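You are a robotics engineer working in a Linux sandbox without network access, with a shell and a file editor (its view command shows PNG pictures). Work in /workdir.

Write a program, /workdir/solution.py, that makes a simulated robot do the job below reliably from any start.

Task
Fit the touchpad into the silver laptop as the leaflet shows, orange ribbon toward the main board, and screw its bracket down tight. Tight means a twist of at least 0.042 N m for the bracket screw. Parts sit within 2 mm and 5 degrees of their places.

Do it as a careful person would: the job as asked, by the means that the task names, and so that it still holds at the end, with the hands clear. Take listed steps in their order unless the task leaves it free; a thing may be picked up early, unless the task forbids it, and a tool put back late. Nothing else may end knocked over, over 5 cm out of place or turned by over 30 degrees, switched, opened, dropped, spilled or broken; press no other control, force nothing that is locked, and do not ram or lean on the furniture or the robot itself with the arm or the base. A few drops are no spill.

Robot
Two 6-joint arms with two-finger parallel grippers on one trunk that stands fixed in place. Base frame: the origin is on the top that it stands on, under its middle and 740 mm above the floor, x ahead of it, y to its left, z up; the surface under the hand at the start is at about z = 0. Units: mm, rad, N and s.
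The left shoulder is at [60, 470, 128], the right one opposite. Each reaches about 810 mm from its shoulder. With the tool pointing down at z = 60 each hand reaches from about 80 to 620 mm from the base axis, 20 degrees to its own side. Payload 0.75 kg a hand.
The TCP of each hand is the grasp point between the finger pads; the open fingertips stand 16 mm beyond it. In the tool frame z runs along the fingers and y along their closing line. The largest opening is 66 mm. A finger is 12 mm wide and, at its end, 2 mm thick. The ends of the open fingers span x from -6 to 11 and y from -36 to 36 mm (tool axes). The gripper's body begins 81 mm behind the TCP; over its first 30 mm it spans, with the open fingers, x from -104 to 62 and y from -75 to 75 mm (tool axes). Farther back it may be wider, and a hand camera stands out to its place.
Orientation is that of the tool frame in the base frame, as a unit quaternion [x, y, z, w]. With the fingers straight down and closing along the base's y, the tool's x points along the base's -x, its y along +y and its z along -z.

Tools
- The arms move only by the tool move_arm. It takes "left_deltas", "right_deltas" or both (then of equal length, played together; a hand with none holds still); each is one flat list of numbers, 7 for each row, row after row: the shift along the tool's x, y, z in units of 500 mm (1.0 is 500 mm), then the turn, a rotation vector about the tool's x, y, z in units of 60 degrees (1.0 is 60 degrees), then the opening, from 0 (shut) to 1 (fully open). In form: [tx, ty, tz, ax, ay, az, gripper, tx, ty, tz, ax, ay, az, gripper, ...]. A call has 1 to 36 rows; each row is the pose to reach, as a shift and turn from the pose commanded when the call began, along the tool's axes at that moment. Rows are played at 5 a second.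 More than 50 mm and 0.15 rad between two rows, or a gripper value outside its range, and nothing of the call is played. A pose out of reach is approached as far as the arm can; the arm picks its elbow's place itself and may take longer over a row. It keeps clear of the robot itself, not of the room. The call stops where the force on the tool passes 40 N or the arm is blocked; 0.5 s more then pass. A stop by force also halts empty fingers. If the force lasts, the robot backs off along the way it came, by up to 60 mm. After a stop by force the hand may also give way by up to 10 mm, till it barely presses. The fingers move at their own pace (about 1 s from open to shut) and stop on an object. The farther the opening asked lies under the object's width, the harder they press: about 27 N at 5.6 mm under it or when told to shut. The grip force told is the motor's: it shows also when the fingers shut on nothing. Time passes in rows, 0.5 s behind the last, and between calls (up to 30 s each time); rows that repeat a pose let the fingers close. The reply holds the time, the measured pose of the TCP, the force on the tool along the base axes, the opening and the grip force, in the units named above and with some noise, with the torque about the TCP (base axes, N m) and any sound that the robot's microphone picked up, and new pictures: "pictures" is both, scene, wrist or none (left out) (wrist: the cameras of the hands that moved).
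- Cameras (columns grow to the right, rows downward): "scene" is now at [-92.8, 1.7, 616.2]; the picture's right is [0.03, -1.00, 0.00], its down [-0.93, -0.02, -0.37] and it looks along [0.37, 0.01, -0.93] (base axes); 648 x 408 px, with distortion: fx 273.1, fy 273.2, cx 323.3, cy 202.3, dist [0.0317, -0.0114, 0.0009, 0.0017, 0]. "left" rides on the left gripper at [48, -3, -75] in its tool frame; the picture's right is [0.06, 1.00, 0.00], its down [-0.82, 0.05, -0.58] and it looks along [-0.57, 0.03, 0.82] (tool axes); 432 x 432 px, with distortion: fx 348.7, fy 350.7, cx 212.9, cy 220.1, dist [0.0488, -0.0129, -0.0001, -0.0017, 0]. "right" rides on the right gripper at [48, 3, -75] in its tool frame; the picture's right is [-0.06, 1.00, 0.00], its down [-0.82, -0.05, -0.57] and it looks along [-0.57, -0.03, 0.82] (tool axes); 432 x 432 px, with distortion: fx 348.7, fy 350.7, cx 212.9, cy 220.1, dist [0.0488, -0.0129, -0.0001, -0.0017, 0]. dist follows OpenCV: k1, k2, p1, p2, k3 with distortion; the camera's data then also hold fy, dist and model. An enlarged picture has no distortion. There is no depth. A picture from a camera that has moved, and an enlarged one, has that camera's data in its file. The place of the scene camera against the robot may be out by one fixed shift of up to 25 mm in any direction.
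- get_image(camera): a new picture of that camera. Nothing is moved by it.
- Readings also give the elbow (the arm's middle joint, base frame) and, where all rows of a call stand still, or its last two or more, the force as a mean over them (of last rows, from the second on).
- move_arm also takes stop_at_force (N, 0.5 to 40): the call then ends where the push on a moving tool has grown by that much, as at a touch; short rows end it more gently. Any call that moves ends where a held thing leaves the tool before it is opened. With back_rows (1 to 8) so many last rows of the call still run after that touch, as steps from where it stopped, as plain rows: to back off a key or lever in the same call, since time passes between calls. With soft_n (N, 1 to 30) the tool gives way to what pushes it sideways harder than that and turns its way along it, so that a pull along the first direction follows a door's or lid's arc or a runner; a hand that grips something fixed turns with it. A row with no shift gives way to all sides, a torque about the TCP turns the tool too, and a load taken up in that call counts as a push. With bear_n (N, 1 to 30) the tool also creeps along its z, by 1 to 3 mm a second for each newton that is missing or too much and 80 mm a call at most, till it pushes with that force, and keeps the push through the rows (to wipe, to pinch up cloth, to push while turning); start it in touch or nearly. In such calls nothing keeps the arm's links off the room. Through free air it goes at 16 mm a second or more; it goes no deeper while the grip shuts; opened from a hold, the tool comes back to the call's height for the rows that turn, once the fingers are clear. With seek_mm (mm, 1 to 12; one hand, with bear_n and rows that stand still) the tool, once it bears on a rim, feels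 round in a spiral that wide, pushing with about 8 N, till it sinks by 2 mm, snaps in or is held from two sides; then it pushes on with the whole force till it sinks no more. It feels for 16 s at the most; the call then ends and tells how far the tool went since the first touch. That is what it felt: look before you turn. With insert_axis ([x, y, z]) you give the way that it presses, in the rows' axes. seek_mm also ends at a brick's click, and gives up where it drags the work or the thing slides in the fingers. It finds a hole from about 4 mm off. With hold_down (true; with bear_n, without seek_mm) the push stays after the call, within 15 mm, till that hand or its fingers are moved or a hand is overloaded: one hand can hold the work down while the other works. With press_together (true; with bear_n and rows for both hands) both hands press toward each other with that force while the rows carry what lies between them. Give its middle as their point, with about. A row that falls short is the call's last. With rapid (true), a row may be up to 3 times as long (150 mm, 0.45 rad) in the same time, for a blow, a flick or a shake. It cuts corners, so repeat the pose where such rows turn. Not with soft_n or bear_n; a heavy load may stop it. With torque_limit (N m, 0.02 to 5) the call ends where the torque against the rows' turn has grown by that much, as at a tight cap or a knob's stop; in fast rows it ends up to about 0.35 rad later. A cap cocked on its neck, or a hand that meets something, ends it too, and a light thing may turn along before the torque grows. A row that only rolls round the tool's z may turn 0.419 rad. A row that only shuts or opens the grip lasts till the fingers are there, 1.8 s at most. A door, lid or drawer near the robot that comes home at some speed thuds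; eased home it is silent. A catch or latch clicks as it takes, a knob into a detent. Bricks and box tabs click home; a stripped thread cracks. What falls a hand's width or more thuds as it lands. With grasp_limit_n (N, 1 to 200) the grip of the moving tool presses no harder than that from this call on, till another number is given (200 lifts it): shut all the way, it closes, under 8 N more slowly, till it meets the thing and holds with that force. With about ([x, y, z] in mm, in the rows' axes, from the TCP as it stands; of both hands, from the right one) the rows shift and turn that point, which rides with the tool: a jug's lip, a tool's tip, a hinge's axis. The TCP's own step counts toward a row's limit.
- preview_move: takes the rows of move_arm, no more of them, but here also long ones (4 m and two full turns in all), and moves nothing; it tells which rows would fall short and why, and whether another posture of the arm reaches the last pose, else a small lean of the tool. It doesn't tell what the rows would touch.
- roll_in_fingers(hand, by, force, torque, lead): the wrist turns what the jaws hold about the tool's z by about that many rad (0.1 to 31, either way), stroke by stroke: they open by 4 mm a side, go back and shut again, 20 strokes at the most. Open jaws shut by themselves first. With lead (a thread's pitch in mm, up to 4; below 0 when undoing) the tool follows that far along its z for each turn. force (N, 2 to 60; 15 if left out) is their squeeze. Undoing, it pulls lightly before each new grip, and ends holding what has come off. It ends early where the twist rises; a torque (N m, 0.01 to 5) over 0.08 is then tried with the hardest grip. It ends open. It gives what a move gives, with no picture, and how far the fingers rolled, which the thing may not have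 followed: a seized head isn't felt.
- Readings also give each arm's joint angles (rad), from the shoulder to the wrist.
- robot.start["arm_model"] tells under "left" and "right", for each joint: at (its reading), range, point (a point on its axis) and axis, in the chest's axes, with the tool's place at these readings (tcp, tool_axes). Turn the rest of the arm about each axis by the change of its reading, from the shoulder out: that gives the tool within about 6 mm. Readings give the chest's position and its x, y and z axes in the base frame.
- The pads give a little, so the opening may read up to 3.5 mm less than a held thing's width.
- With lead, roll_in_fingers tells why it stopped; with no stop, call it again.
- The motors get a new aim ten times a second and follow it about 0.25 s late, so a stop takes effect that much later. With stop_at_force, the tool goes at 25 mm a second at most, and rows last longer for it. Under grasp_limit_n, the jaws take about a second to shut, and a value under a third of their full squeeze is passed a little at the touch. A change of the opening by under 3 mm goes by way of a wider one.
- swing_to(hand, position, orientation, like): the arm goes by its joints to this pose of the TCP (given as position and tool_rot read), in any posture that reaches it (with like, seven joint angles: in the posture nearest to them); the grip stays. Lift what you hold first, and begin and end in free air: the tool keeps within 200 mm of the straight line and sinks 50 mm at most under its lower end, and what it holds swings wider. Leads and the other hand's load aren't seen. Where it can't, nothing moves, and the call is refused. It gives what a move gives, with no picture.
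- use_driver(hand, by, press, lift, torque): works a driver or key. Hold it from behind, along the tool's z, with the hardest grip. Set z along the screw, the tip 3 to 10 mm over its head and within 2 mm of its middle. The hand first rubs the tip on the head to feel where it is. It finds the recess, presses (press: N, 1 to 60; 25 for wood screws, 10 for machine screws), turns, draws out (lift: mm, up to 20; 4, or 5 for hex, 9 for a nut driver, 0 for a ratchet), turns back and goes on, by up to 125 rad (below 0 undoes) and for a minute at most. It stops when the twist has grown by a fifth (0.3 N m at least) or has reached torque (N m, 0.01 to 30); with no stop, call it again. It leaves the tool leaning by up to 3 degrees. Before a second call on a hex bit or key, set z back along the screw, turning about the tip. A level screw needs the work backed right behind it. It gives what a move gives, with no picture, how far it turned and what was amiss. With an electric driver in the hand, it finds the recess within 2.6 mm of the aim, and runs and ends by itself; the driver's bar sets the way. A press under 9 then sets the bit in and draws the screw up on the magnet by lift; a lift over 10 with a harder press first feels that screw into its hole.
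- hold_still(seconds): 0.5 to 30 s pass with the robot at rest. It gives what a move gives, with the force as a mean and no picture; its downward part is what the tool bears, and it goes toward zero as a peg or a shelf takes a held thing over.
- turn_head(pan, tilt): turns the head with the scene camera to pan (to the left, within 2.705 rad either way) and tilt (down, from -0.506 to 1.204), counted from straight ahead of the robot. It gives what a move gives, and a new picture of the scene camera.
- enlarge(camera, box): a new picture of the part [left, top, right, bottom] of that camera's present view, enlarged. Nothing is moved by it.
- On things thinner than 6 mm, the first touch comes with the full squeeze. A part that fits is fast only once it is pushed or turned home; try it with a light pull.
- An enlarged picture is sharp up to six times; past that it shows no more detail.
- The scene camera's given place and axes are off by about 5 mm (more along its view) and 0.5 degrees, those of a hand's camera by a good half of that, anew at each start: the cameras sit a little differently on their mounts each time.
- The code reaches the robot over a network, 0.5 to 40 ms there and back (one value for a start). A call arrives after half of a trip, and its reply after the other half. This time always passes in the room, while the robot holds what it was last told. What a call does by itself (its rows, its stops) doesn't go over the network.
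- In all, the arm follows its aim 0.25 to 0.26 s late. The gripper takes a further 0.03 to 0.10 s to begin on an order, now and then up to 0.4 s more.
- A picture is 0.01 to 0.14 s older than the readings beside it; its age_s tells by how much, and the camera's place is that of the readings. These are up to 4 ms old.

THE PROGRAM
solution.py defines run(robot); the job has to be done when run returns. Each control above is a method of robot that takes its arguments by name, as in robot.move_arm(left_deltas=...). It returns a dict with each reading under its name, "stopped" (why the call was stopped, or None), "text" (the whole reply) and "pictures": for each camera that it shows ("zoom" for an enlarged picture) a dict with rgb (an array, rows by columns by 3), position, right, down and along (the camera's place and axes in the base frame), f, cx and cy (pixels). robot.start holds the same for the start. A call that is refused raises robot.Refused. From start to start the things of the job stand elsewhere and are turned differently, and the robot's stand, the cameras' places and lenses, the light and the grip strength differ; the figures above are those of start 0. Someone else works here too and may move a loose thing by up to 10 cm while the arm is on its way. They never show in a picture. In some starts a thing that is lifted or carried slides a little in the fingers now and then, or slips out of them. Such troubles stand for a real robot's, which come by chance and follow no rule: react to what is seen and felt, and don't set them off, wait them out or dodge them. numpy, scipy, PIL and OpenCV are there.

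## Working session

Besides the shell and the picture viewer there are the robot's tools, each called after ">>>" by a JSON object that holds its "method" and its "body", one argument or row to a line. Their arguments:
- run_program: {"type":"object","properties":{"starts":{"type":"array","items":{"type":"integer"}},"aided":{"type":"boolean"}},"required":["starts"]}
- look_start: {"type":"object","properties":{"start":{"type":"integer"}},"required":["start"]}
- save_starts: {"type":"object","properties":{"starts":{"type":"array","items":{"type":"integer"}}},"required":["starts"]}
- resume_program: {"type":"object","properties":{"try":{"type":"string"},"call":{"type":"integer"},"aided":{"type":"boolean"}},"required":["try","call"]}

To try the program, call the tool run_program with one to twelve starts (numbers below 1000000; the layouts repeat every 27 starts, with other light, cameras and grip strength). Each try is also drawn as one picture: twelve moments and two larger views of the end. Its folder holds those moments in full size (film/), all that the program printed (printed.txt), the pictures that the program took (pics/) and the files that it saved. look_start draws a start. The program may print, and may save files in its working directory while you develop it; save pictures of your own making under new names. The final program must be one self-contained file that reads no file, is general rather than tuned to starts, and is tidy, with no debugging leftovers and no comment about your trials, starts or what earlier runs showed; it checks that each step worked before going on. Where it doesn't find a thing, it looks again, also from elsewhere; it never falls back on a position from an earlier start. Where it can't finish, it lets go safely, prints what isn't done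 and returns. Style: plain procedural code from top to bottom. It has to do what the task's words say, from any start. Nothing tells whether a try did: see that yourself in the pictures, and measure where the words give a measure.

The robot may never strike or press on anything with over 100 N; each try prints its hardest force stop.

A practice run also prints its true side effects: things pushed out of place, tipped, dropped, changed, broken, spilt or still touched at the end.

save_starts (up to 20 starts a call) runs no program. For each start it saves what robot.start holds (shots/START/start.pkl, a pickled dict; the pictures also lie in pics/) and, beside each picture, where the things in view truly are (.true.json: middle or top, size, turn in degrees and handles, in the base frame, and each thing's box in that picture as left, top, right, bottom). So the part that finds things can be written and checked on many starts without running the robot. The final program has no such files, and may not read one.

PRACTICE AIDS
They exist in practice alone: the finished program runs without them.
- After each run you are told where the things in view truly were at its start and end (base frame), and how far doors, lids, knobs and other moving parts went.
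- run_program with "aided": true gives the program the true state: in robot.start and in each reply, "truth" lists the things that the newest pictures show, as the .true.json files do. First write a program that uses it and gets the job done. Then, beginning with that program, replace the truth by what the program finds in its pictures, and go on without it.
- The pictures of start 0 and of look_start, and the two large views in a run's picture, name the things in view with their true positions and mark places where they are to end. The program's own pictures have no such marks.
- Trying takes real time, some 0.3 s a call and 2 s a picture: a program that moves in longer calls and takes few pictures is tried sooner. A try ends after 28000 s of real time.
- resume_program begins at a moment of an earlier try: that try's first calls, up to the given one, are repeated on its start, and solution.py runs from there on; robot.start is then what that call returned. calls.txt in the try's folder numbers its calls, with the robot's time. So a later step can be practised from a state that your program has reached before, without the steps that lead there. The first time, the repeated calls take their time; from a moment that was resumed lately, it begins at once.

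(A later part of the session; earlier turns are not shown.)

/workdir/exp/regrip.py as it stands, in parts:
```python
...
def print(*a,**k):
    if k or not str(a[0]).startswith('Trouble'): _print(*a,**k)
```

>>> {"method": "run_program", "body": {
  "starts": [122,123,124,125,126,127,128,129,130,131,132,133]
}}

```text
start 122: the program ran to its end; ended at 1848 s after 1307 calls; force stops 0; side effects: none; picture: runs/093_start122/film.png
truly, at the start (base frame, mm): green touchpad middle [222.0, 318.0, 14.0], turned -84.0 degrees; touchpad bracket middle [132.0, 313.0, 16.0], turned -89.0 degrees; small screwdriver middle [266.0, -218.0, 76.0], turned -57.0 degrees; leaflet middle [481.0, -36.0, 133.0], turned -88.0 degrees; silver laptop middle [208.0, 30.0, 10.0], turned -90.0 degrees; screwdriver stand middle [265.0, -218.0, 23.0], turned -57.0 degrees; duct tape middle [530.0, -390.0, 24.0], turned -90.0 degrees; screw rack middle [154.0, -303.0, 7.0], turned -86.0 degrees; parts board middle [177.0, 316.0, 6.0], turned -87.0 degrees; blue drive carton middle [250.0, -560.0, 9.0], turned -95.0 degrees; mug middle [520.0, 430.0, 48.0], turned 60.0 degrees; green memory carton middle [110.0, -570.0, 9.0], turned -86.0 degrees
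truly, at the end (base frame, mm): green touchpad middle [139.0, 29.0, 11.0], turned -90.0 degrees; touchpad bracket middle [139.0, 29.0, 18.0], turned -90.0 degrees; small screwdriver middle [265.0, -217.0, 76.0], turned -57.0 degrees; screwdriver stand middle [265.0, -217.0, 23.0], turned -56.0 degrees; parts board middle [177.0, 316.0, 6.0], turned -87.0 degrees; screw rack middle [154.0, -303.0, 7.0], turned -86.0 degrees; mug middle [520.0, 430.0, 48.0], turned 60.0 degrees; duct tape middle [530.0, -390.0, 24.0], turned -90.0 degrees; leaflet middle [481.0, -36.0, 133.0], turned -88.0 degrees; blue drive carton middle [250.0, -560.0, 9.0], turned -95.0 degrees; silver laptop middle [208.0, 30.0, 10.0], turned -90.0 degrees; green memory carton middle [110.0, -570.0, 9.0], turned -86.0 degrees
truly, parts that move: flat brown box left side turns from 90 (shut) to 0 (open) degrees: 0 at the start, 0 to 0 on the way, 0 at the end; flat brown box left back ear turns from 90 (shut) to 0 (open) degrees: 0 at the start, 0 to 0 on the way, 0 at the end; flat brown box left front ear turns from 90 (shut) to 0 (open) degrees: -0 at the start, -0 to -0 on the way, -0 at the end; flat brown box left lid wing turns from 90 (shut) to 0 (open) degrees: 0 at the start, 0 to 0 on the way, 0 at the end
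A screw is tight: the wrist bears a twist of 0.09 N m.
Trouble: the screwdriver slid in the fingers.
Trouble: the screwdriver slid in the fingers.
Trouble: the screwdriver slid in the fingers.
A screw is tight: the wrist bears a twist of 0.10 N m.
Trouble: the screwdriver slid in the fingers.
Trouble: the screwdriver slid in the fingers.
Trouble: the screwdriver slid in the fingers.
A screw is tight: the wrist bears a twist of 0.10 N m.
Trouble: the screwdriver slid in the fingers.
Trouble: the screwdriver slid in the fingers.
Trouble: the bit came out of the screw's head.
A screw is tight: the wrist bears a twist of 0.10 N m.
The touchpad and its bracket are in, and the four screws are tight.

start 123: the program ran to its end; ended at 1177 s after 822 calls; force stops 0; side effects: none; picture: runs/093_start123/film.png
truly, at the start (base frame, mm): green touchpad middle [286.0, 352.0, 14.0], turned -82.0 degrees; touchpad bracket middle [196.0, 344.0, 16.0], turned -87.0 degrees; small screwdriver middle [238.0, -279.0, 76.0], turned -127.0 degrees; leaflet middle [471.0, -53.0, 133.0], turned -91.0 degrees; silver laptop middle [208.0, 30.0, 10.0], turned -90.0 degrees; screwdriver stand middle [238.0, -278.0, 23.0], turned -127.0 degrees; duct tape middle [530.0, -390.0, 24.0], turned -90.0 degrees; screw rack middle [120.0, -258.0, 7.0], turned -74.0 degrees; parts board middle [241.0, 348.0, 6.0], turned -85.0 degrees; mug middle [520.0, 430.0, 48.0], turned 60.0 degrees; blue drive carton middle [250.0, -560.0, 9.0], turned -95.0 degrees
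truly, at the end (base frame, mm): green touchpad middle [139.0, 30.0, 11.0], turned -90.0 degrees; touchpad bracket middle [139.0, 30.0, 18.0], turned -90.0 degrees; small screwdriver middle [237.0, -277.0, 76.0], turned -109.0 degrees; screwdriver stand middle [237.0, -278.0, 23.0], turned -127.0 degrees; parts board middle [241.0, 348.0, 6.0], turned -85.0 degrees; screw rack middle [120.0, -257.0, 7.0], turned -74.0 degrees; duct tape middle [530.0, -390.0, 24.0], turned -90.0 degrees; mug middle [520.0, 430.0, 48.0], turned 60.0 degrees; leaflet middle [471.0, -53.0, 133.0], turned -91.0 degrees; blue drive carton middle [250.0, -560.0, 9.0], turned -95.0 degrees; silver laptop middle [208.0, 30.0, 10.0], turned -90.0 degrees; green memory carton middle [110.0, -570.0, 9.0], turned -86.0 degrees
truly, parts that move: flat brown box left back ear turns from 90 (shut) to 0 (open) degrees: 0 at the start, 0 to 0 on the way, 0 at the end; flat brown box left lid wing turns from 90 (shut) to 0 (open) degrees: 0 at the start, 0 to 0 on the way, 0 at the end
A screw is tight: the wrist bears a twist of 0.08 N m.
A screw is tight: the wrist bears a twist of 0.11 N m.
A screw is tight: the wrist bears a twist of 0.12 N m.
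A screw is tight: the wrist bears a twist of 0.09 N m.
The touchpad and its bracket are in, and the four screws are tight.

start 124: the program ran to its end; ended at 1344 s after 907 calls; force stops 0; side effects: none; picture: runs/093_start124/film.png
truly, at the start (base frame, mm): green touchpad middle [251.0, 326.0, 14.0], turned -73.0 degrees; touchpad bracket middle [164.0, 304.0, 16.0], turned -78.0 degrees; small screwdriver middle [303.0, -205.0, 76.0], turned -81.0 degrees; leaflet middle [485.0, 39.0, 133.0], turned -85.0 degrees; screwdriver stand middle [302.0, -204.0, 23.0], turned -81.0 degrees; silver laptop middle [208.0, 30.0, 10.0], turned -90.0 degrees; screw rack middle [171.0, -243.0, 7.0], turned -85.0 degrees; parts board middle [207.0, 315.0, 6.0], turned -76.0 degrees; duct tape middle [530.0, -390.0, 24.0], turned -90.0 degrees; mug middle [520.0, 430.0, 48.0], turned 60.0 degrees
truly, at the end (base frame, mm): green touchpad middle [139.0, 29.0, 11.0], turned -90.0 degrees; touchpad bracket middle [138.0, 29.0, 18.0], turned -90.0 degrees; small screwdriver middle [301.0, -205.0, 76.0], turned -83.0 degrees; screwdriver stand middle [301.0, -205.0, 23.0], turned -81.0 degrees; parts board middle [207.0, 315.0, 6.0], turned -76.0 degrees; screw rack middle [172.0, -243.0, 7.0], turned -85.0 degrees; mug middle [520.0, 430.0, 48.0], turned 60.0 degrees; duct tape middle [530.0, -390.0, 24.0], turned -90.0 degrees; blue drive carton middle [250.0, -560.0, 9.0], turned -95.0 degrees; leaflet middle [485.0, 39.0, 133.0], turned -85.0 degrees; silver laptop middle [208.0, 29.0, 10.0], turned -90.0 degrees; green memory carton middle [110.0, -570.0, 9.0], turned -86.0 degrees
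truly, parts that move: flat brown box left side turns from 90 (shut) to 0 (open) degrees: 0 at the start, 0 to 0 on the way, 0 at the end; flat brown box left back ear turns from 90 (shut) to 0 (open) degrees: 0 at the start, 0 to 0 on the way, 0 at the end; flat brown box left front ear turns from 90 (shut) to 0 (open) degrees: -0 at the start, -0 to -0 on the way, -0 at the end
Trouble: the screw has slid up between the fingers.
A screw is tight: the wrist bears a twist of 0.10 N m.
A screw is tight: the wrist bears a twist of 0.12 N m.
Trouble: the bit did not go into the screw's head.
A screw is tight: the wrist bears a twist of 0.09 N m.
A screw is tight: the wrist bears a twist of 0.13 N m.
The touchpad and its bracket are in, and the four screws are tight.

start 125: the program ran to its end; ended at 1480 s after 1075 calls; force stops 0; side effects: none; picture: runs/093_start125/film.png
truly, at the start (base frame, mm): green touchpad middle [162.0, 310.0, 14.0], turned -83.0 degrees; touchpad bracket middle [72.0, 303.0, 16.0], turned -88.0 degrees; leaflet middle [454.0, 59.0, 133.0], turned -91.0 degrees; silver laptop middle [208.0, 30.0, 10.0], turned -90.0 degrees; small screwdriver middle [317.0, -268.0, 76.0], turned -66.0 degrees; screwdriver stand middle [316.0, -268.0, 23.0], turned -66.0 degrees; parts board middle [117.0, 306.0, 6.0], turned -86.0 degrees; screw rack middle [28.0, -129.0, 7.0], turned -117.0 degrees; mug middle [520.0, 430.0, 48.0], turned 60.0 degrees; duct tape middle [530.0, -390.0, 24.0], turned -90.0 degrees
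truly, at the end (base frame, mm): green touchpad middle [139.0, 28.0, 11.0], turned -90.0 degrees; touchpad bracket middle [139.0, 29.0, 18.0], turned -90.0 degrees; small screwdriver middle [317.0, -266.0, 76.0], turned -54.0 degrees; screwdriver stand middle [317.0, -266.0, 23.0], turned -65.0 degrees; parts board middle [117.0, 306.0, 6.0], turned -86.0 degrees; mug middle [520.0, 430.0, 48.0], turned 60.0 degrees; leaflet middle [454.0, 59.0, 133.0], turned -91.0 degrees; duct tape middle [530.0, -390.0, 24.0], turned -90.0 degrees; blue drive carton middle [250.0, -560.0, 9.0], turned -95.0 degrees; silver laptop middle [208.0, 29.0, 10.0], turned -90.0 degrees; screw rack middle [28.0, -130.0, 7.0], turned -117.0 degrees; green memory carton middle [110.0, -570.0, 9.0], turned -86.0 degrees
truly, parts that move: flat brown box left back ear turns from 90 (shut) to 0 (open) degrees: 0 at the start, 0 to 0 on the way, 0 at the end; flat brown box left lid wing turns from 90 (shut) to 0 (open) degrees: 0 at the start, 0 to 0 on the way, 0 at the end
Trouble: the screwdriver slid in the fingers.
Trouble: the screwdriver slid in the fingers.
A screw is tight: the wrist bears a twist of 0.10 N m.
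Trouble: the screwdriver slid in the fingers.
A screw is tight: the wrist bears a twist of 0.09 N m.
A screw is tight: the wrist bears a twist of 0.09 N m.
A screw is tight: the wrist bears a twist of 0.12 N m.
The touchpad and its bracket are in, and the four screws are tight.

start 126: the program ran to its end; ended at 1471 s after 1029 calls; force stops 0; side effects: none; picture: runs/093_start126/film.png
truly, at the start (base frame, mm): green touchpad middle [254.0, 337.0, 14.0], turned -74.0 degrees; touchpad bracket middle [166.0, 318.0, 16.0], turned -79.0 degrees; small screwdriver middle [299.0, -267.0, 76.0], turned -97.0 degrees; screwdriver stand middle [298.0, -266.0, 23.0], turned -97.0 degrees; leaflet middle [492.0, -45.0, 133.0], turned -87.0 degrees; screw rack middle [175.0, -215.0, 7.0], turned -95.0 degrees; silver laptop middle [208.0, 30.0, 10.0], turned -90.0 degrees; duct tape middle [530.0, -390.0, 24.0], turned -90.0 degrees; parts board middle [210.0, 327.0, 6.0], turned -77.0 degrees; mug middle [520.0, 430.0, 48.0], turned 60.0 degrees; blue drive carton middle [250.0, -560.0, 9.0], turned -95.0 degrees
truly, at the end (base frame, mm): green touchpad middle [139.0, 29.0, 11.0], turned -90.0 degrees; touchpad bracket middle [138.0, 29.0, 18.0], turned -90.0 degrees; small screwdriver middle [299.0, -264.0, 76.0], turned -96.0 degrees; screwdriver stand middle [299.0, -264.0, 23.0], turned -97.0 degrees; parts board middle [210.0, 327.0, 6.0], turned -77.0 degrees; screw rack middle [175.0, -215.0, 7.0], turned -95.0 degrees; mug middle [520.0, 430.0, 48.0], turned 60.0 degrees; duct tape middle [530.0, -390.0, 24.0], turned -90.0 degrees; blue drive carton middle [250.0, -560.0, 9.0], turned -95.0 degrees; silver laptop middle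 [207.0, 29.0, 10.0], turned -90.0 degrees; leaflet middle [492.0, -45.0, 133.0], turned -87.0 degrees; green memory carton middle [110.0, -570.0, 9.0], turned -86.0 degrees
truly, parts that move: flat brown box left side turns from 90 (shut) to 0 (open) degrees: 0 at the start, 0 to 0 on the way, 0 at the end; flat brown box left back ear turns from 90 (shut) to 0 (open) degrees: 0 at the start, 0 to 0 on the way, 0 at the end; flat brown box left lid wing turns from 90 (shut) to 0 (open) degrees: 0 at the start, 0 to 0 on the way, 0 at the end
A screw is tight: the wrist bears a twist of 0.09 N m.
A screw is tight: the wrist bears a twist of 0.14 N m.
Trouble: the bit did not go into the screw's head.
A screw is tight: the wrist bears a twist of 0.09 N m.
A screw is tight: the wrist bears a twist of 0.11 N m.
The touchpad and its bracket are in, and the four screws are tight.

start 127: the program ran to its end; ended at 1205 s after 848 calls; force stops 0; side effects: none; picture: runs/093_start127/film.png
truly, at the start (base frame, mm): green touchpad middle [227.0, 295.0, 14.0], turned -87.0 degrees; touchpad bracket middle [137.0, 295.0, 16.0], turned -92.0 degrees; leaflet middle [482.0, 33.0, 133.0], turned -92.0 degrees; small screwdriver middle [197.0, -251.0, 76.0], turned -95.0 degrees; silver laptop middle [208.0, 30.0, 10.0], turned -90.0 degrees; duct tape middle [530.0, -390.0, 24.0], turned -90.0 degrees; screwdriver stand middle [197.0, -250.0, 23.0], turned -95.0 degrees; parts board middle [182.0, 295.0, 6.0], turned -90.0 degrees; blue drive carton middle [250.0, -560.0, 9.0], turned -95.0 degrees; mug middle [520.0, 430.0, 48.0], turned 60.0 degrees; screw rack middle [10.0, -238.0, 7.0], turned -78.0 degrees
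truly, at the end (base frame, mm): green touchpad middle [139.0, 27.0, 11.0], turned -90.0 degrees; touchpad bracket middle [139.0, 27.0, 18.0], turned -90.0 degrees; small screwdriver middle [197.0, -250.0, 76.0], turned -96.0 degrees; screwdriver stand middle [197.0, -250.0, 23.0], turned -95.0 degrees; parts board middle [182.0, 295.0, 6.0], turned -90.0 degrees; mug middle [520.0, 430.0, 48.0], turned 60.0 degrees; duct tape middle [530.0, -390.0, 24.0], turned -90.0 degrees; blue drive carton middle [250.0, -560.0, 9.0], turned -95.0 degrees; screw rack middle [9.0, -235.0, 7.0], turned -78.0 degrees; leaflet middle [482.0, 33.0, 133.0], turned -92.0 degrees; silver laptop middle [208.0, 28.0, 10.0], turned -90.0 degrees; green memory carton middle [110.0, -570.0, 9.0], turned -86.0 degrees
truly, parts that move: flat brown box left front ear turns from 90 (shut) to 0 (open) degrees: -0 at the start, -0 to -0 on the way, -0 at the end; flat brown box left side turns from 90 (shut) to 0 (open) degrees: 0 at the start, 0 to 0 on the way, 0 at the end
A screw is tight: the wrist bears a twist of 0.10 N m.
A screw is tight: the wrist bears a twist of 0.11 N m.
A screw is tight: the wrist bears a twist of 0.11 N m.
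A screw is tight: the wrist bears a twist of 0.09 N m.
The touchpad and its bracket are in, and the four screws are tight.

start 128: the program ran to its end; ended at 1231 s after 835 calls; force stops 0; side effects: none; picture: runs/093_start128/film.png
truly, at the start (base frame, mm): green touchpad middle [302.0, 369.0, 14.0], turned -59.0 degrees; touchpad bracket middle [222.0, 327.0, 16.0], turned -64.0 degrees; small screwdriver middle [226.0, -237.0, 76.0], turned -93.0 degrees; silver laptop middle [208.0, 30.0, 10.0], turned -90.0 degrees; leaflet middle [497.0, -32.0, 133.0], turned -82.0 degrees; screwdriver stand middle [225.0, -236.0, 23.0], turned -93.0 degrees; screw rack middle [95.0, -285.0, 7.0], turned -81.0 degrees; parts board middle [262.0, 348.0, 6.0], turned -62.0 degrees; duct tape middle [530.0, -390.0, 24.0], turned -90.0 degrees
truly, at the end (base frame, mm): green touchpad middle [139.0, 31.0, 11.0], turned -90.0 degrees; touchpad bracket middle [139.0, 31.0, 18.0], turned -90.0 degrees; small screwdriver middle [225.0, -237.0, 76.0], turned -95.0 degrees; screwdriver stand middle [225.0, -236.0, 23.0], turned -93.0 degrees; parts board middle [262.0, 348.0, 6.0], turned -62.0 degrees; screw rack middle [96.0, -285.0, 7.0], turned -81.0 degrees; mug middle [520.0, 430.0, 48.0], turned 60.0 degrees; duct tape middle [530.0, -390.0, 24.0], turned -90.0 degrees; blue drive carton middle [250.0, -560.0, 9.0], turned -95.0 degrees; silver laptop middle [208.0, 31.0, 10.0], turned -90.0 degrees; leaflet middle [497.0, -32.0, 133.0], turned -82.0 degrees; green memory carton middle [110.0, -570.0, 9.0], turned -86.0 degrees
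truly, parts that move: flat brown box left back ear turns from 90 (shut) to 0 (open) degrees: 0 at the start, 0 to 0 on the way, 0 at the end; flat brown box left lid wing turns from 90 (shut) to 0 (open) degrees: 0 at the start, 0 to 0 on the way, 0 at the end
A screw is tight: the wrist bears a twist of 0.09 N m.
A screw is tight: the wrist bears a twist of 0.13 N m.
A screw is tight: the wrist bears a twist of 0.09 N m.
A screw is tight: the wrist bears a twist of 0.10 N m.
The touchpad and its bracket are in, and the four screws are tight.

start 129: the program ran to its end; ended at 1171 s after 795 calls; force stops 0; side effects: none; picture: runs/093_start129/film.png
truly, at the start (base frame, mm): green touchpad middle [287.0, 302.0, 14.0], turned -101.0 degrees; touchpad bracket middle [200.0, 325.0, 16.0], turned -106.0 degrees; small screwdriver middle [284.0, -200.0, 76.0], turned -117.0 degrees; leaflet middle [480.0, -74.0, 133.0], turned -93.0 degrees; silver laptop middle [208.0, 30.0, 10.0], turned -90.0 degrees; screwdriver stand middle [283.0, -199.0, 23.0], turned -117.0 degrees; parts board middle [244.0, 313.0, 6.0], turned -104.0 degrees; duct tape middle [530.0, -390.0, 24.0], turned -90.0 degrees; screw rack middle [79.0, -252.0, 7.0], turned -62.0 degrees; blue drive carton middle [250.0, -560.0, 9.0], turned -95.0 degrees; mug middle [520.0, 430.0, 48.0], turned 60.0 degrees
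truly, at the end (base frame, mm): green touchpad middle [140.0, 30.0, 11.0], turned -90.0 degrees; touchpad bracket middle [140.0, 30.0, 18.0], turned -90.0 degrees; small screwdriver middle [284.0, -198.0, 76.0], turned -118.0 degrees; parts board middle [244.0, 313.0, 6.0], turned -104.0 degrees; screwdriver stand middle [283.0, -199.0, 23.0], turned -117.0 degrees; mug middle [520.0, 430.0, 48.0], turned 60.0 degrees; screw rack middle [79.0, -250.0, 7.0], turned -63.0 degrees; leaflet middle [480.0, -74.0, 133.0], turned -93.0 degrees; duct tape middle [530.0, -390.0, 24.0], turned -90.0 degrees; blue drive carton middle [250.0, -560.0, 9.0], turned -95.0 degrees; silver laptop middle [209.0, 31.0, 10.0], turned -90.0 degrees; green memory carton middle [110.0, -570.0, 9.0], turned -86.0 degrees
truly, parts that move: flat brown box left front ear turns from 90 (shut) to 0 (open) degrees: -0 at the start, -0 to -0 on the way, -0 at the end; flat brown box left side turns from 90 (shut) to 0 (open) degrees: 0 at the start, 0 to 0 on the way, 0 at the end; flat brown box left back ear turns from 90 (shut) to 0 (open) degrees: 0 at the start, 0 to 0 on the way, 0 at the end
A screw is tight: the wrist bears a twist of 0.08 N m.
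A screw is tight: the wrist bears a twist of 0.09 N m.
A screw is tight: the wrist bears a twist of 0.09 N m.
A screw is tight: the wrist bears a twist of 0.09 N m.
The touchpad and its bracket are in, and the four screws are tight.

start 130: the program ran to its end; ended at 1207 s after 861 calls; force stops 0; side effects: none; picture: runs/093_start130/film.png
truly, at the start (base frame, mm): green touchpad middle [108.0, 329.0, 14.0], turned -85.0 degrees; touchpad bracket middle [18.0, 325.0, 16.0], turned -90.0 degrees; small screwdriver middle [354.0, -252.0, 76.0], turned -102.0 degrees; silver laptop middle [208.0, 30.0, 10.0], turned -90.0 degrees; leaflet middle [492.0, 64.0, 133.0], turned -80.0 degrees; screwdriver stand middle [354.0, -251.0, 23.0], turned -102.0 degrees; screw rack middle [172.0, -268.0, 7.0], turned -93.0 degrees; duct tape middle [530.0, -390.0, 24.0], turned -90.0 degrees
truly, at the end (base frame, mm): green touchpad middle [139.0, 28.0, 11.0], turned -90.0 degrees; touchpad bracket middle [138.0, 27.0, 18.0], turned -90.0 degrees; small screwdriver middle [353.0, -251.0, 76.0], turned -103.0 degrees; screwdriver stand middle [352.0, -251.0, 23.0], turned -102.0 degrees; screw rack middle [173.0, -268.0, 7.0], turned -93.0 degrees; mug middle [520.0, 430.0, 48.0], turned 60.0 degrees; duct tape middle [530.0, -390.0, 24.0], turned -90.0 degrees; parts board middle [63.0, 327.0, 6.0], turned -88.0 degrees; leaflet middle [492.0, 64.0, 133.0], turned -80.0 degrees; blue drive carton middle [250.0, -560.0, 9.0], turned -95.0 degrees; silver laptop middle [208.0, 28.0, 10.0], turned -90.0 degrees; green memory carton middle [110.0, -570.0, 9.0], turned -86.0 degrees
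truly, parts that move: flat brown box left side turns from 90 (shut) to 0 (open) degrees: 0 at the start, 0 to 0 on the way, 0 at the end; flat brown box left back ear turns from 90 (shut) to 0 (open) degrees: 0 at the start, 0 to 0 on the way, 0 at the end; flat brown box left front ear turns from 90 (shut) to 0 (open) degrees: -0 at the start, -0 to -0 on the way, -0 at the end
A screw is tight: the wrist bears a twist of 0.12 N m.
A screw is tight: the wrist bears a twist of 0.11 N m.
A screw is tight: the wrist bears a twist of 0.09 N m.
Trouble: the screwdriver slid in the fingers.
A screw is tight: the wrist bears a twist of 0.08 N m.
The touchpad and its bracket are in, and the four screws are tight.

start 131: the program ran to its end; ended at 1240 s after 861 calls; force stops 0; side effects: none; picture: runs/093_start131/film.png
truly, at the start (base frame, mm): green touchpad middle [282.0, 303.0, 14.0], turned -87.0 degrees; touchpad bracket middle [192.0, 303.0, 16.0], turned -92.0 degrees; leaflet middle [483.0, 10.0, 133.0], turned -101.0 degrees; small screwdriver middle [231.0, -229.0, 76.0], turned -64.0 degrees; silver laptop middle [208.0, 30.0, 10.0], turned -90.0 degrees; screwdriver stand middle [230.0, -229.0, 23.0], turned -64.0 degrees; parts board middle [237.0, 303.0, 6.0], turned -90.0 degrees; screw rack middle [104.0, -273.0, 7.0], turned -91.0 degrees; duct tape middle [530.0, -390.0, 24.0], turned -90.0 degrees; mug middle [520.0, 430.0, 48.0], turned 60.0 degrees
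truly, at the end (base frame, mm): green touchpad middle [139.0, 29.0, 11.0], turned -90.0 degrees; touchpad bracket middle [138.0, 29.0, 18.0], turned -90.0 degrees; small screwdriver middle [232.0, -228.0, 76.0], turned -62.0 degrees; screwdriver stand middle [231.0, -228.0, 23.0], turned -64.0 degrees; parts board middle [237.0, 303.0, 6.0], turned -90.0 degrees; screw rack middle [103.0, -274.0, 7.0], turned -91.0 degrees; mug middle [520.0, 430.0, 48.0], turned 60.0 degrees; duct tape middle [530.0, -390.0, 24.0], turned -90.0 degrees; blue drive carton middle [250.0, -560.0, 9.0], turned -95.0 degrees; silver laptop middle [208.0, 30.0, 10.0], turned -90.0 degrees; leaflet middle [483.0, 10.0, 133.0], turned -101.0 degrees; green memory carton middle [110.0, -570.0, 9.0], turned -86.0 degrees
truly, parts that move: flat brown box left side turns from 90 (shut) to 0 (open) degrees: 0 at the start, 0 to 0 on the way, 0 at the end; flat brown box left front ear turns from 90 (shut) to 0 (open) degrees: -0 at the start, -0 to -0 on the way, -0 at the end; flat brown box left back ear turns from 90 (shut) to 0 (open) degrees: 0 at the start, 0 to 0 on the way, 0 at the end
A screw is tight: the wrist bears a twist of 0.08 N m.
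A screw is tight: the wrist bears a twist of 0.11 N m.
A screw is tight: the wrist bears a twist of 0.12 N m.
A screw is tight: the wrist bears a twist of 0.11 N m.
The touchpad and its bracket are in, and the four screws are tight.

start 132: the program ran to its end; ended at 1233 s after 856 calls; force stops 0; side effects: none; picture: runs/093_start132/film.png
truly, at the start (base frame, mm): green touchpad middle [194.0, 298.0, 14.0], turned -90.0 degrees; touchpad bracket middle [104.0, 303.0, 16.0], turned -95.0 degrees; leaflet middle [457.0, 62.0, 133.0], turned -85.0 degrees; small screwdriver middle [217.0, -280.0, 76.0], turned -77.0 degrees; screwdriver stand middle [216.0, -279.0, 23.0], turned -77.0 degrees; silver laptop middle [208.0, 30.0, 10.0], turned -90.0 degrees; duct tape middle [530.0, -390.0, 24.0], turned -90.0 degrees; parts board middle [149.0, 300.0, 6.0], turned -93.0 degrees; blue drive carton middle [250.0, -560.0, 9.0], turned -95.0 degrees; screw rack middle [66.0, -240.0, 7.0], turned -92.0 degrees; mug middle [520.0, 430.0, 48.0], turned 60.0 degrees; green memory carton middle [110.0, -570.0, 9.0], turned -86.0 degrees
truly, at the end (base frame, mm): green touchpad middle [138.0, 32.0, 11.0], turned -90.0 degrees; touchpad bracket middle [138.0, 31.0, 18.0], turned -90.0 degrees; small screwdriver middle [216.0, -278.0, 76.0], turned -76.0 degrees; screwdriver stand middle [215.0, -279.0, 23.0], turned -77.0 degrees; parts board middle [149.0, 300.0, 6.0], turned -93.0 degrees; leaflet middle [457.0, 62.0, 133.0], turned -85.0 degrees; mug middle [520.0, 430.0, 48.0], turned 60.0 degrees; duct tape middle [530.0, -390.0, 24.0], turned -90.0 degrees; blue drive carton middle [250.0, -560.0, 9.0], turned -95.0 degrees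; screw rack middle [66.0, -239.0, 7.0], turned -92.0 degrees; silver laptop middle [207.0, 31.0, 10.0], turned -90.0 degrees; green memory carton middle [110.0, -570.0, 9.0], turned -86.0 degrees
truly, parts that move: flat brown box left front ear turns from 90 (shut) to 0 (open) degrees: -0 at the start, -0 to -0 on the way, -0 at the end; flat brown box left side turns from 90 (shut) to 0 (open) degrees: 0 at the start, 0 to 0 on the way, 0 at the end; flat brown box left back ear turns from 90 (shut) to 0 (open) degrees: 0 at the start, 0 to 0 on the way, 0 at the end; flat brown box left lid wing turns from 90 (shut) to 0 (open) degrees: 0 at the start, 0 to 0 on the way, 0 at the end
Trouble: the touchpad slipped out of the fingers.
Trouble: the fingers did not get hold of the touchpad.
A screw is tight: the wrist bears a twist of 0.10 N m.
A screw is tight: the wrist bears a twist of 0.10 N m.
A screw is tight: the wrist bears a twist of 0.10 N m.
A screw is tight: the wrist bears a twist of 0.10 N m.
The touchpad and its bracket are in, and the four screws are tight.

start 133: the program ran to its end; ended at 1243 s after 852 calls; force stops 0; side effects: none; picture: runs/093_start133/film.png
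truly, at the start (base frame, mm): green touchpad middle [250.0, 337.0, 14.0], turned -79.0 degrees; touchpad bracket middle [161.0, 324.0, 16.0], turned -84.0 degrees; small screwdriver middle [191.0, -212.0, 76.0], turned -111.0 degrees; leaflet middle [489.0, 103.0, 133.0], turned -100.0 degrees; screwdriver stand middle [190.0, -211.0, 23.0], turned -111.0 degrees; silver laptop middle [208.0, 30.0, 10.0], turned -90.0 degrees; duct tape middle [530.0, -390.0, 24.0], turned -90.0 degrees; screw rack middle [83.0, -272.0, 7.0], turned -71.0 degrees; parts board middle [205.0, 331.0, 6.0], turned -82.0 degrees; blue drive carton middle [250.0, -560.0, 9.0], turned -95.0 degrees; mug middle [520.0, 430.0, 48.0], turned 60.0 degrees
truly, at the end (base frame, mm): green touchpad middle [139.0, 30.0, 11.0], turned -90.0 degrees; touchpad bracket middle [139.0, 30.0, 18.0], turned -90.0 degrees; small screwdriver middle [190.0, -210.0, 76.0], turned -106.0 degrees; parts board middle [205.0, 331.0, 6.0], turned -82.0 degrees; screwdriver stand middle [190.0, -212.0, 23.0], turned -111.0 degrees; leaflet middle [489.0, 103.0, 133.0], turned -100.0 degrees; screw rack middle [83.0, -272.0, 7.0], turned -71.0 degrees; mug middle [520.0, 430.0, 48.0], turned 60.0 degrees; duct tape middle [530.0, -390.0, 24.0], turned -90.0 degrees; blue drive carton middle [250.0, -560.0, 9.0], turned -95.0 degrees; silver laptop middle [208.0, 30.0, 10.0], turned -90.0 degrees; green memory carton middle [110.0, -570.0, 9.0], turned -86.0 degrees
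truly, parts that move: flat brown box left front ear turns from 90 (shut) to 0 (open) degrees: -0 at the start, -0 to -0 on the way, -0 at the end; flat brown box left side turns from 90 (shut) to 0 (open) degrees: 0 at the start, 0 to 0 on the way, 0 at the end; flat brown box left back ear turns from 90 (shut) to 0 (open) degrees: 0 at the start, 0 to 0 on the way, 0 at the end
A screw is tight: the wrist bears a twist of 0.08 N m.
A screw is tight: the wrist bears a twist of 0.08 N m.
A screw is tight: the wrist bears a twist of 0.11 N m.
A screw is tight: the wrist bears a twist of 0.09 N m.
The touchpad and its bracket are in, and the four screws are tight.
```

```bash
cd /workdir; cmp solution.py old/final_093.py && echo same; grep -n "dbg\|truth\|open(\|import \|TAG\|DBG" solution.py; ls runs/093_start122 runs/093_start122/film; ls runs/093_start122/pics | wc -l; ls runs/093_start122/pics | grep png | tail -14; python3 - <<'E'
from PIL import Image
import glob
for f in [ 'runs/093_start122/film.png']+sorted(glob.glob('runs/093_start122/film/*'))[-3:]: print(f,Image.open(f).size)
E
```

```text
same
8:import cv2
9:import numpy as np
10:from scipy.spatial import ConvexHull
11:from scipy.spatial.transform import Rotation
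runs/093_start122:
calls.txt
film
film.png
pics
printed.txt
solution.py

runs/093_start122/film:
00_0s.png
01_30s.png
02_97s.png
03_150s.png
04_294s.png
05_462s.png
06_635s.png
07_783s.png
08_1074s.png
09_1322s.png
10_1714s.png
11_1848s.png
380
905_zoom.png
910_zoom.png
927_zoom.png
935_zoom.png
943_zoom.png
949_zoom.png
955_zoom.png
958_zoom.png
961_zoom.png
973_zoom.png
979_zoom.png
981_zoom.png
984_zoom.png
999_zoom.png
runs/093_start122/film.png (1280, 1000)
runs/093_start122/film/09_1322s.png (640, 400)
runs/093_start122/film/10_1714s.png (640, 400)
runs/093_start122/film/11_1848s.png (640, 400)
```

View /workdir/runs/093_start122/film.png

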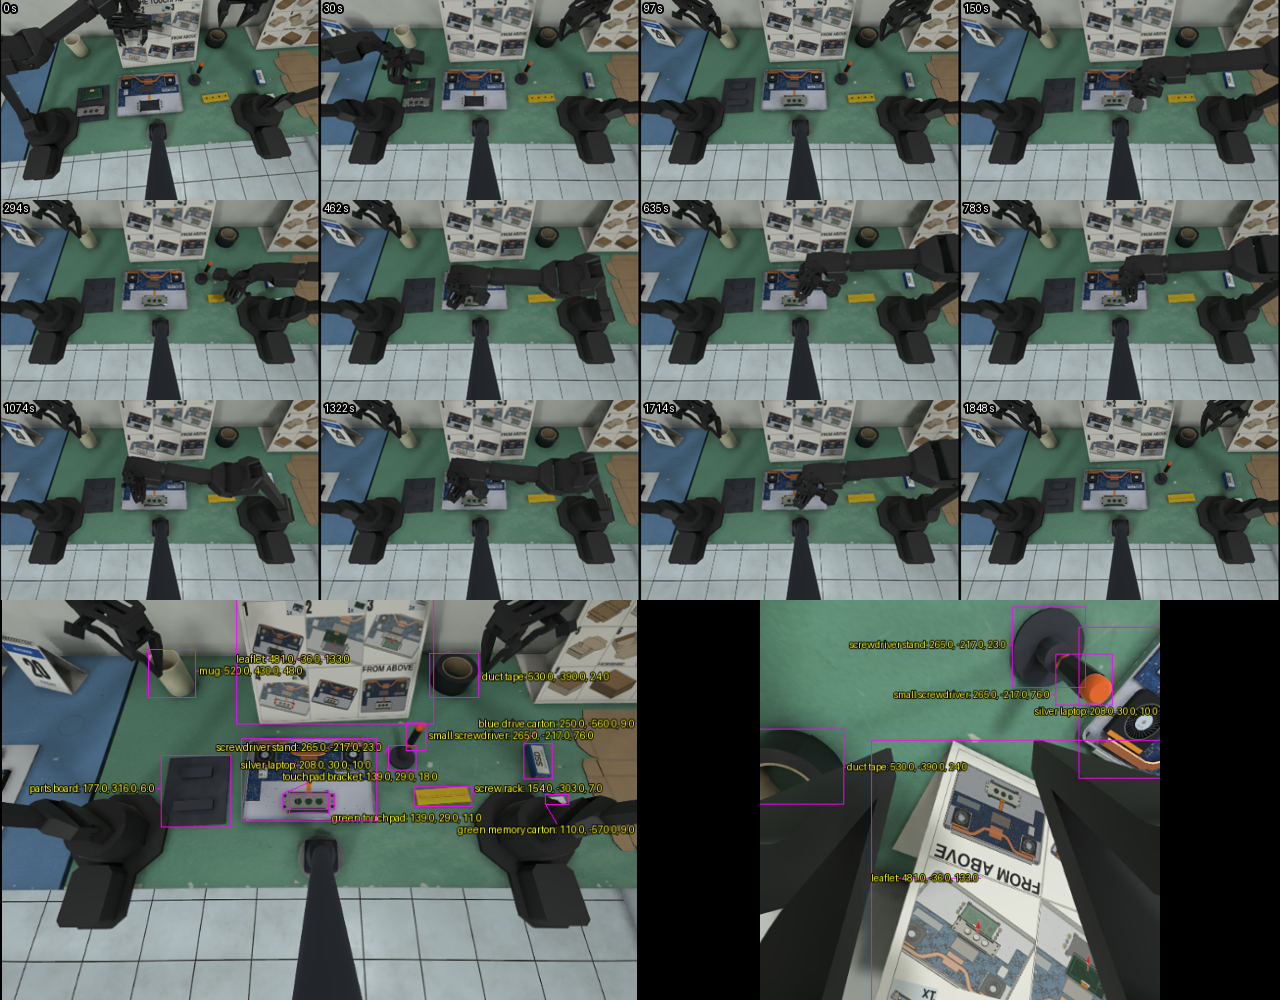

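```bash
cd /workdir; python3 - <<'E'
import cv2,glob,numpy as np
ims=[]
for s in range(122,134):
    im=cv2.imread(sorted(glob.glob(f'runs/093_start{s}/film/*'))[-1])
    c=cv2.resize(im[168:226,268:348],None,fx=4.5,fy=4.5,interpolation=cv2.INTER_CUBIC)
    cv2.putText(c,str(s),(4,18),0,.6,(0,255,255),2); ims.append(c)
cv2.imwrite('/tmp/ends_093.png',np.vstack([np.hstack(ims[i:i+4]) for i in (0,4,8)]))
E
head -5 runs/093_start132/calls.txt | cut -c1-200; grep -il "thud\|crack" runs/093_start1*/calls.txt runs/093_start1*/printed.txt; grep -c "A screw is tight" runs/093_start1*/printed.txt; grep -n "#" solution.py | cut -c1-170
```

```text
1 0.7 s move_arm
2 0.8 s preview_move
3 3.9 s move_arm
4 4.7 s move_arm
5 5.4 s move_arm
runs/093_start122/printed.txt:4
runs/093_start123/printed.txt:4
runs/093_start124/printed.txt:4
runs/093_start125/printed.txt:4
runs/093_start126/printed.txt:4
runs/093_start127/printed.txt:4
runs/093_start128/printed.txt:4
runs/093_start129/printed.txt:4
runs/093_start130/printed.txt:4
runs/093_start131/printed.txt:4
runs/093_start132/printed.txt:4
runs/093_start133/printed.txt:4
23:# ---------------------------------------------------------------- poses (4 x 4, mm and rad)
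94:# ---------------------------------------------------------------- finding outlines in pictures
95:#
96:# An outline is an array with one row for each edge point: its place (3), the edge's direction (3), the way out
97:# of the shape (3), the colour mix that is greater inside than outside (3) and the height of the wall below it.
310:# ---------------------------------------------------------------- the arms' kinematics
347:# ---------------------------------------------------------------- moving an arm
348:#
349:# An arm is a dict. Its "angles" are the joint readings, and the true angles differ from them by "offset" and by
350:# a sag that grows with reach. Friction makes each joint stop short of its aim: "lag" holds the middle and the
351:# half width of that dead band, learnt from every move, so that the aim can be set just beyond the goal.
676:# ---------------------------------------------------------------- the shapes of the things
677:#
678:# Each thing's x runs along it, and its y toward the main board where it belongs in the laptop. Its origin is the
679:# middle of its top face; the seat's is the middle of its floor.
690:# Round bodies, as (height, radius) pairs.
809:# ---------------------------------------------------------------- looking with a hand's camera
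918:# ---------------------------------------------------------------- finding things on the table
956:# ---------------------------------------------------------------- getting to a thing
1059:# ---------------------------------------------------------------- the touchpad and the bracket
1117:# ---------------------------------------------------------------- setting the screws by hand
1123:SLID_UP = 2.8  # A held screw that seems to land this far under the bracket's top has slid up between the fingers.
1249:        top = top or feel(arm, beside(job, hole["pose"] @ at(1.7), 5.5), end)  # The fingers must clear the flange.
1278:        roll(arm, arm["angles"][5] - 0.2)  # Frees the screw if its thread has already caught.
1309:# ---------------------------------------------------------------- the screwdriver
1311:TIGHT = 0.08  # N m at the wrist: the 0.042 asked for, and room for the joint's friction and side forces on the bit.
1515:# ---------------------------------------------------------------- the job
```

View /tmp/ends_093.png

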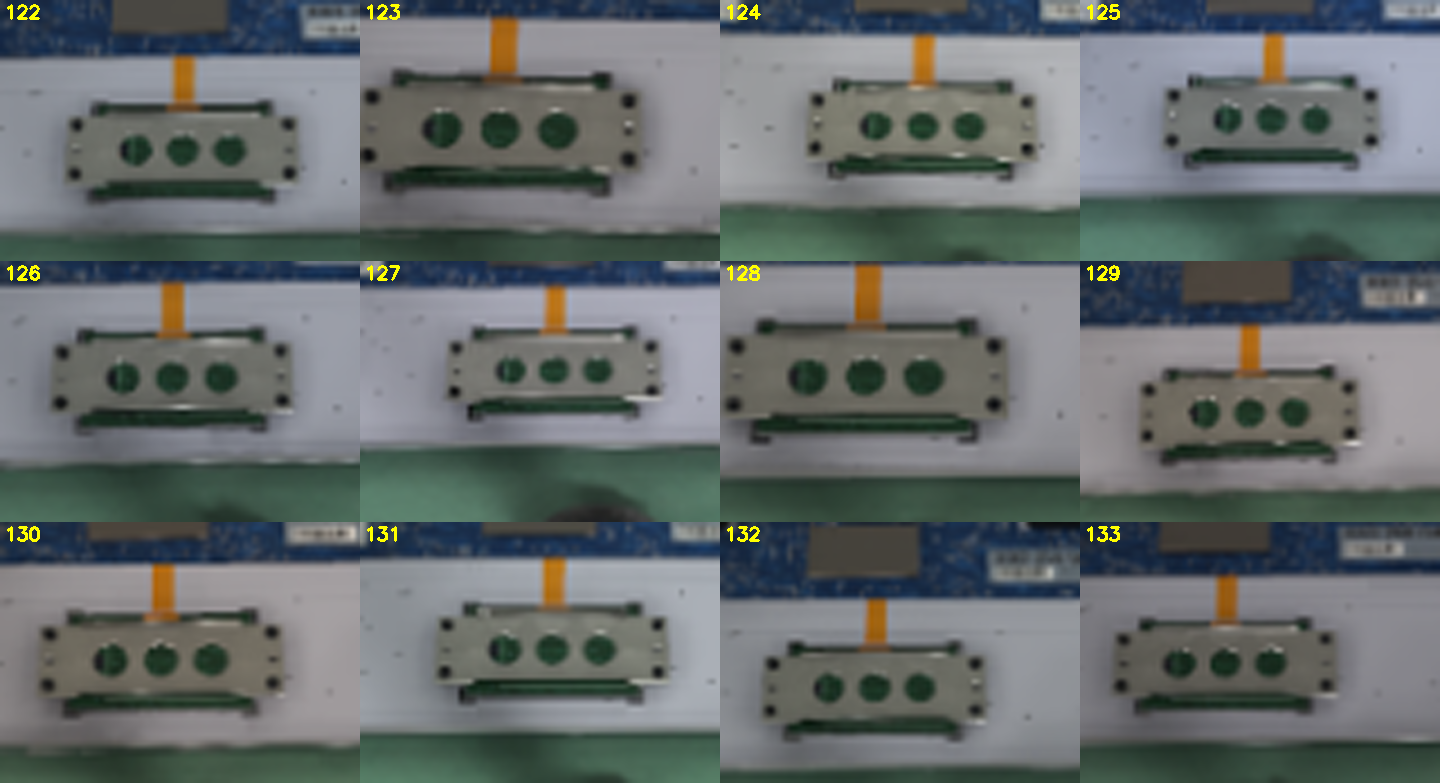

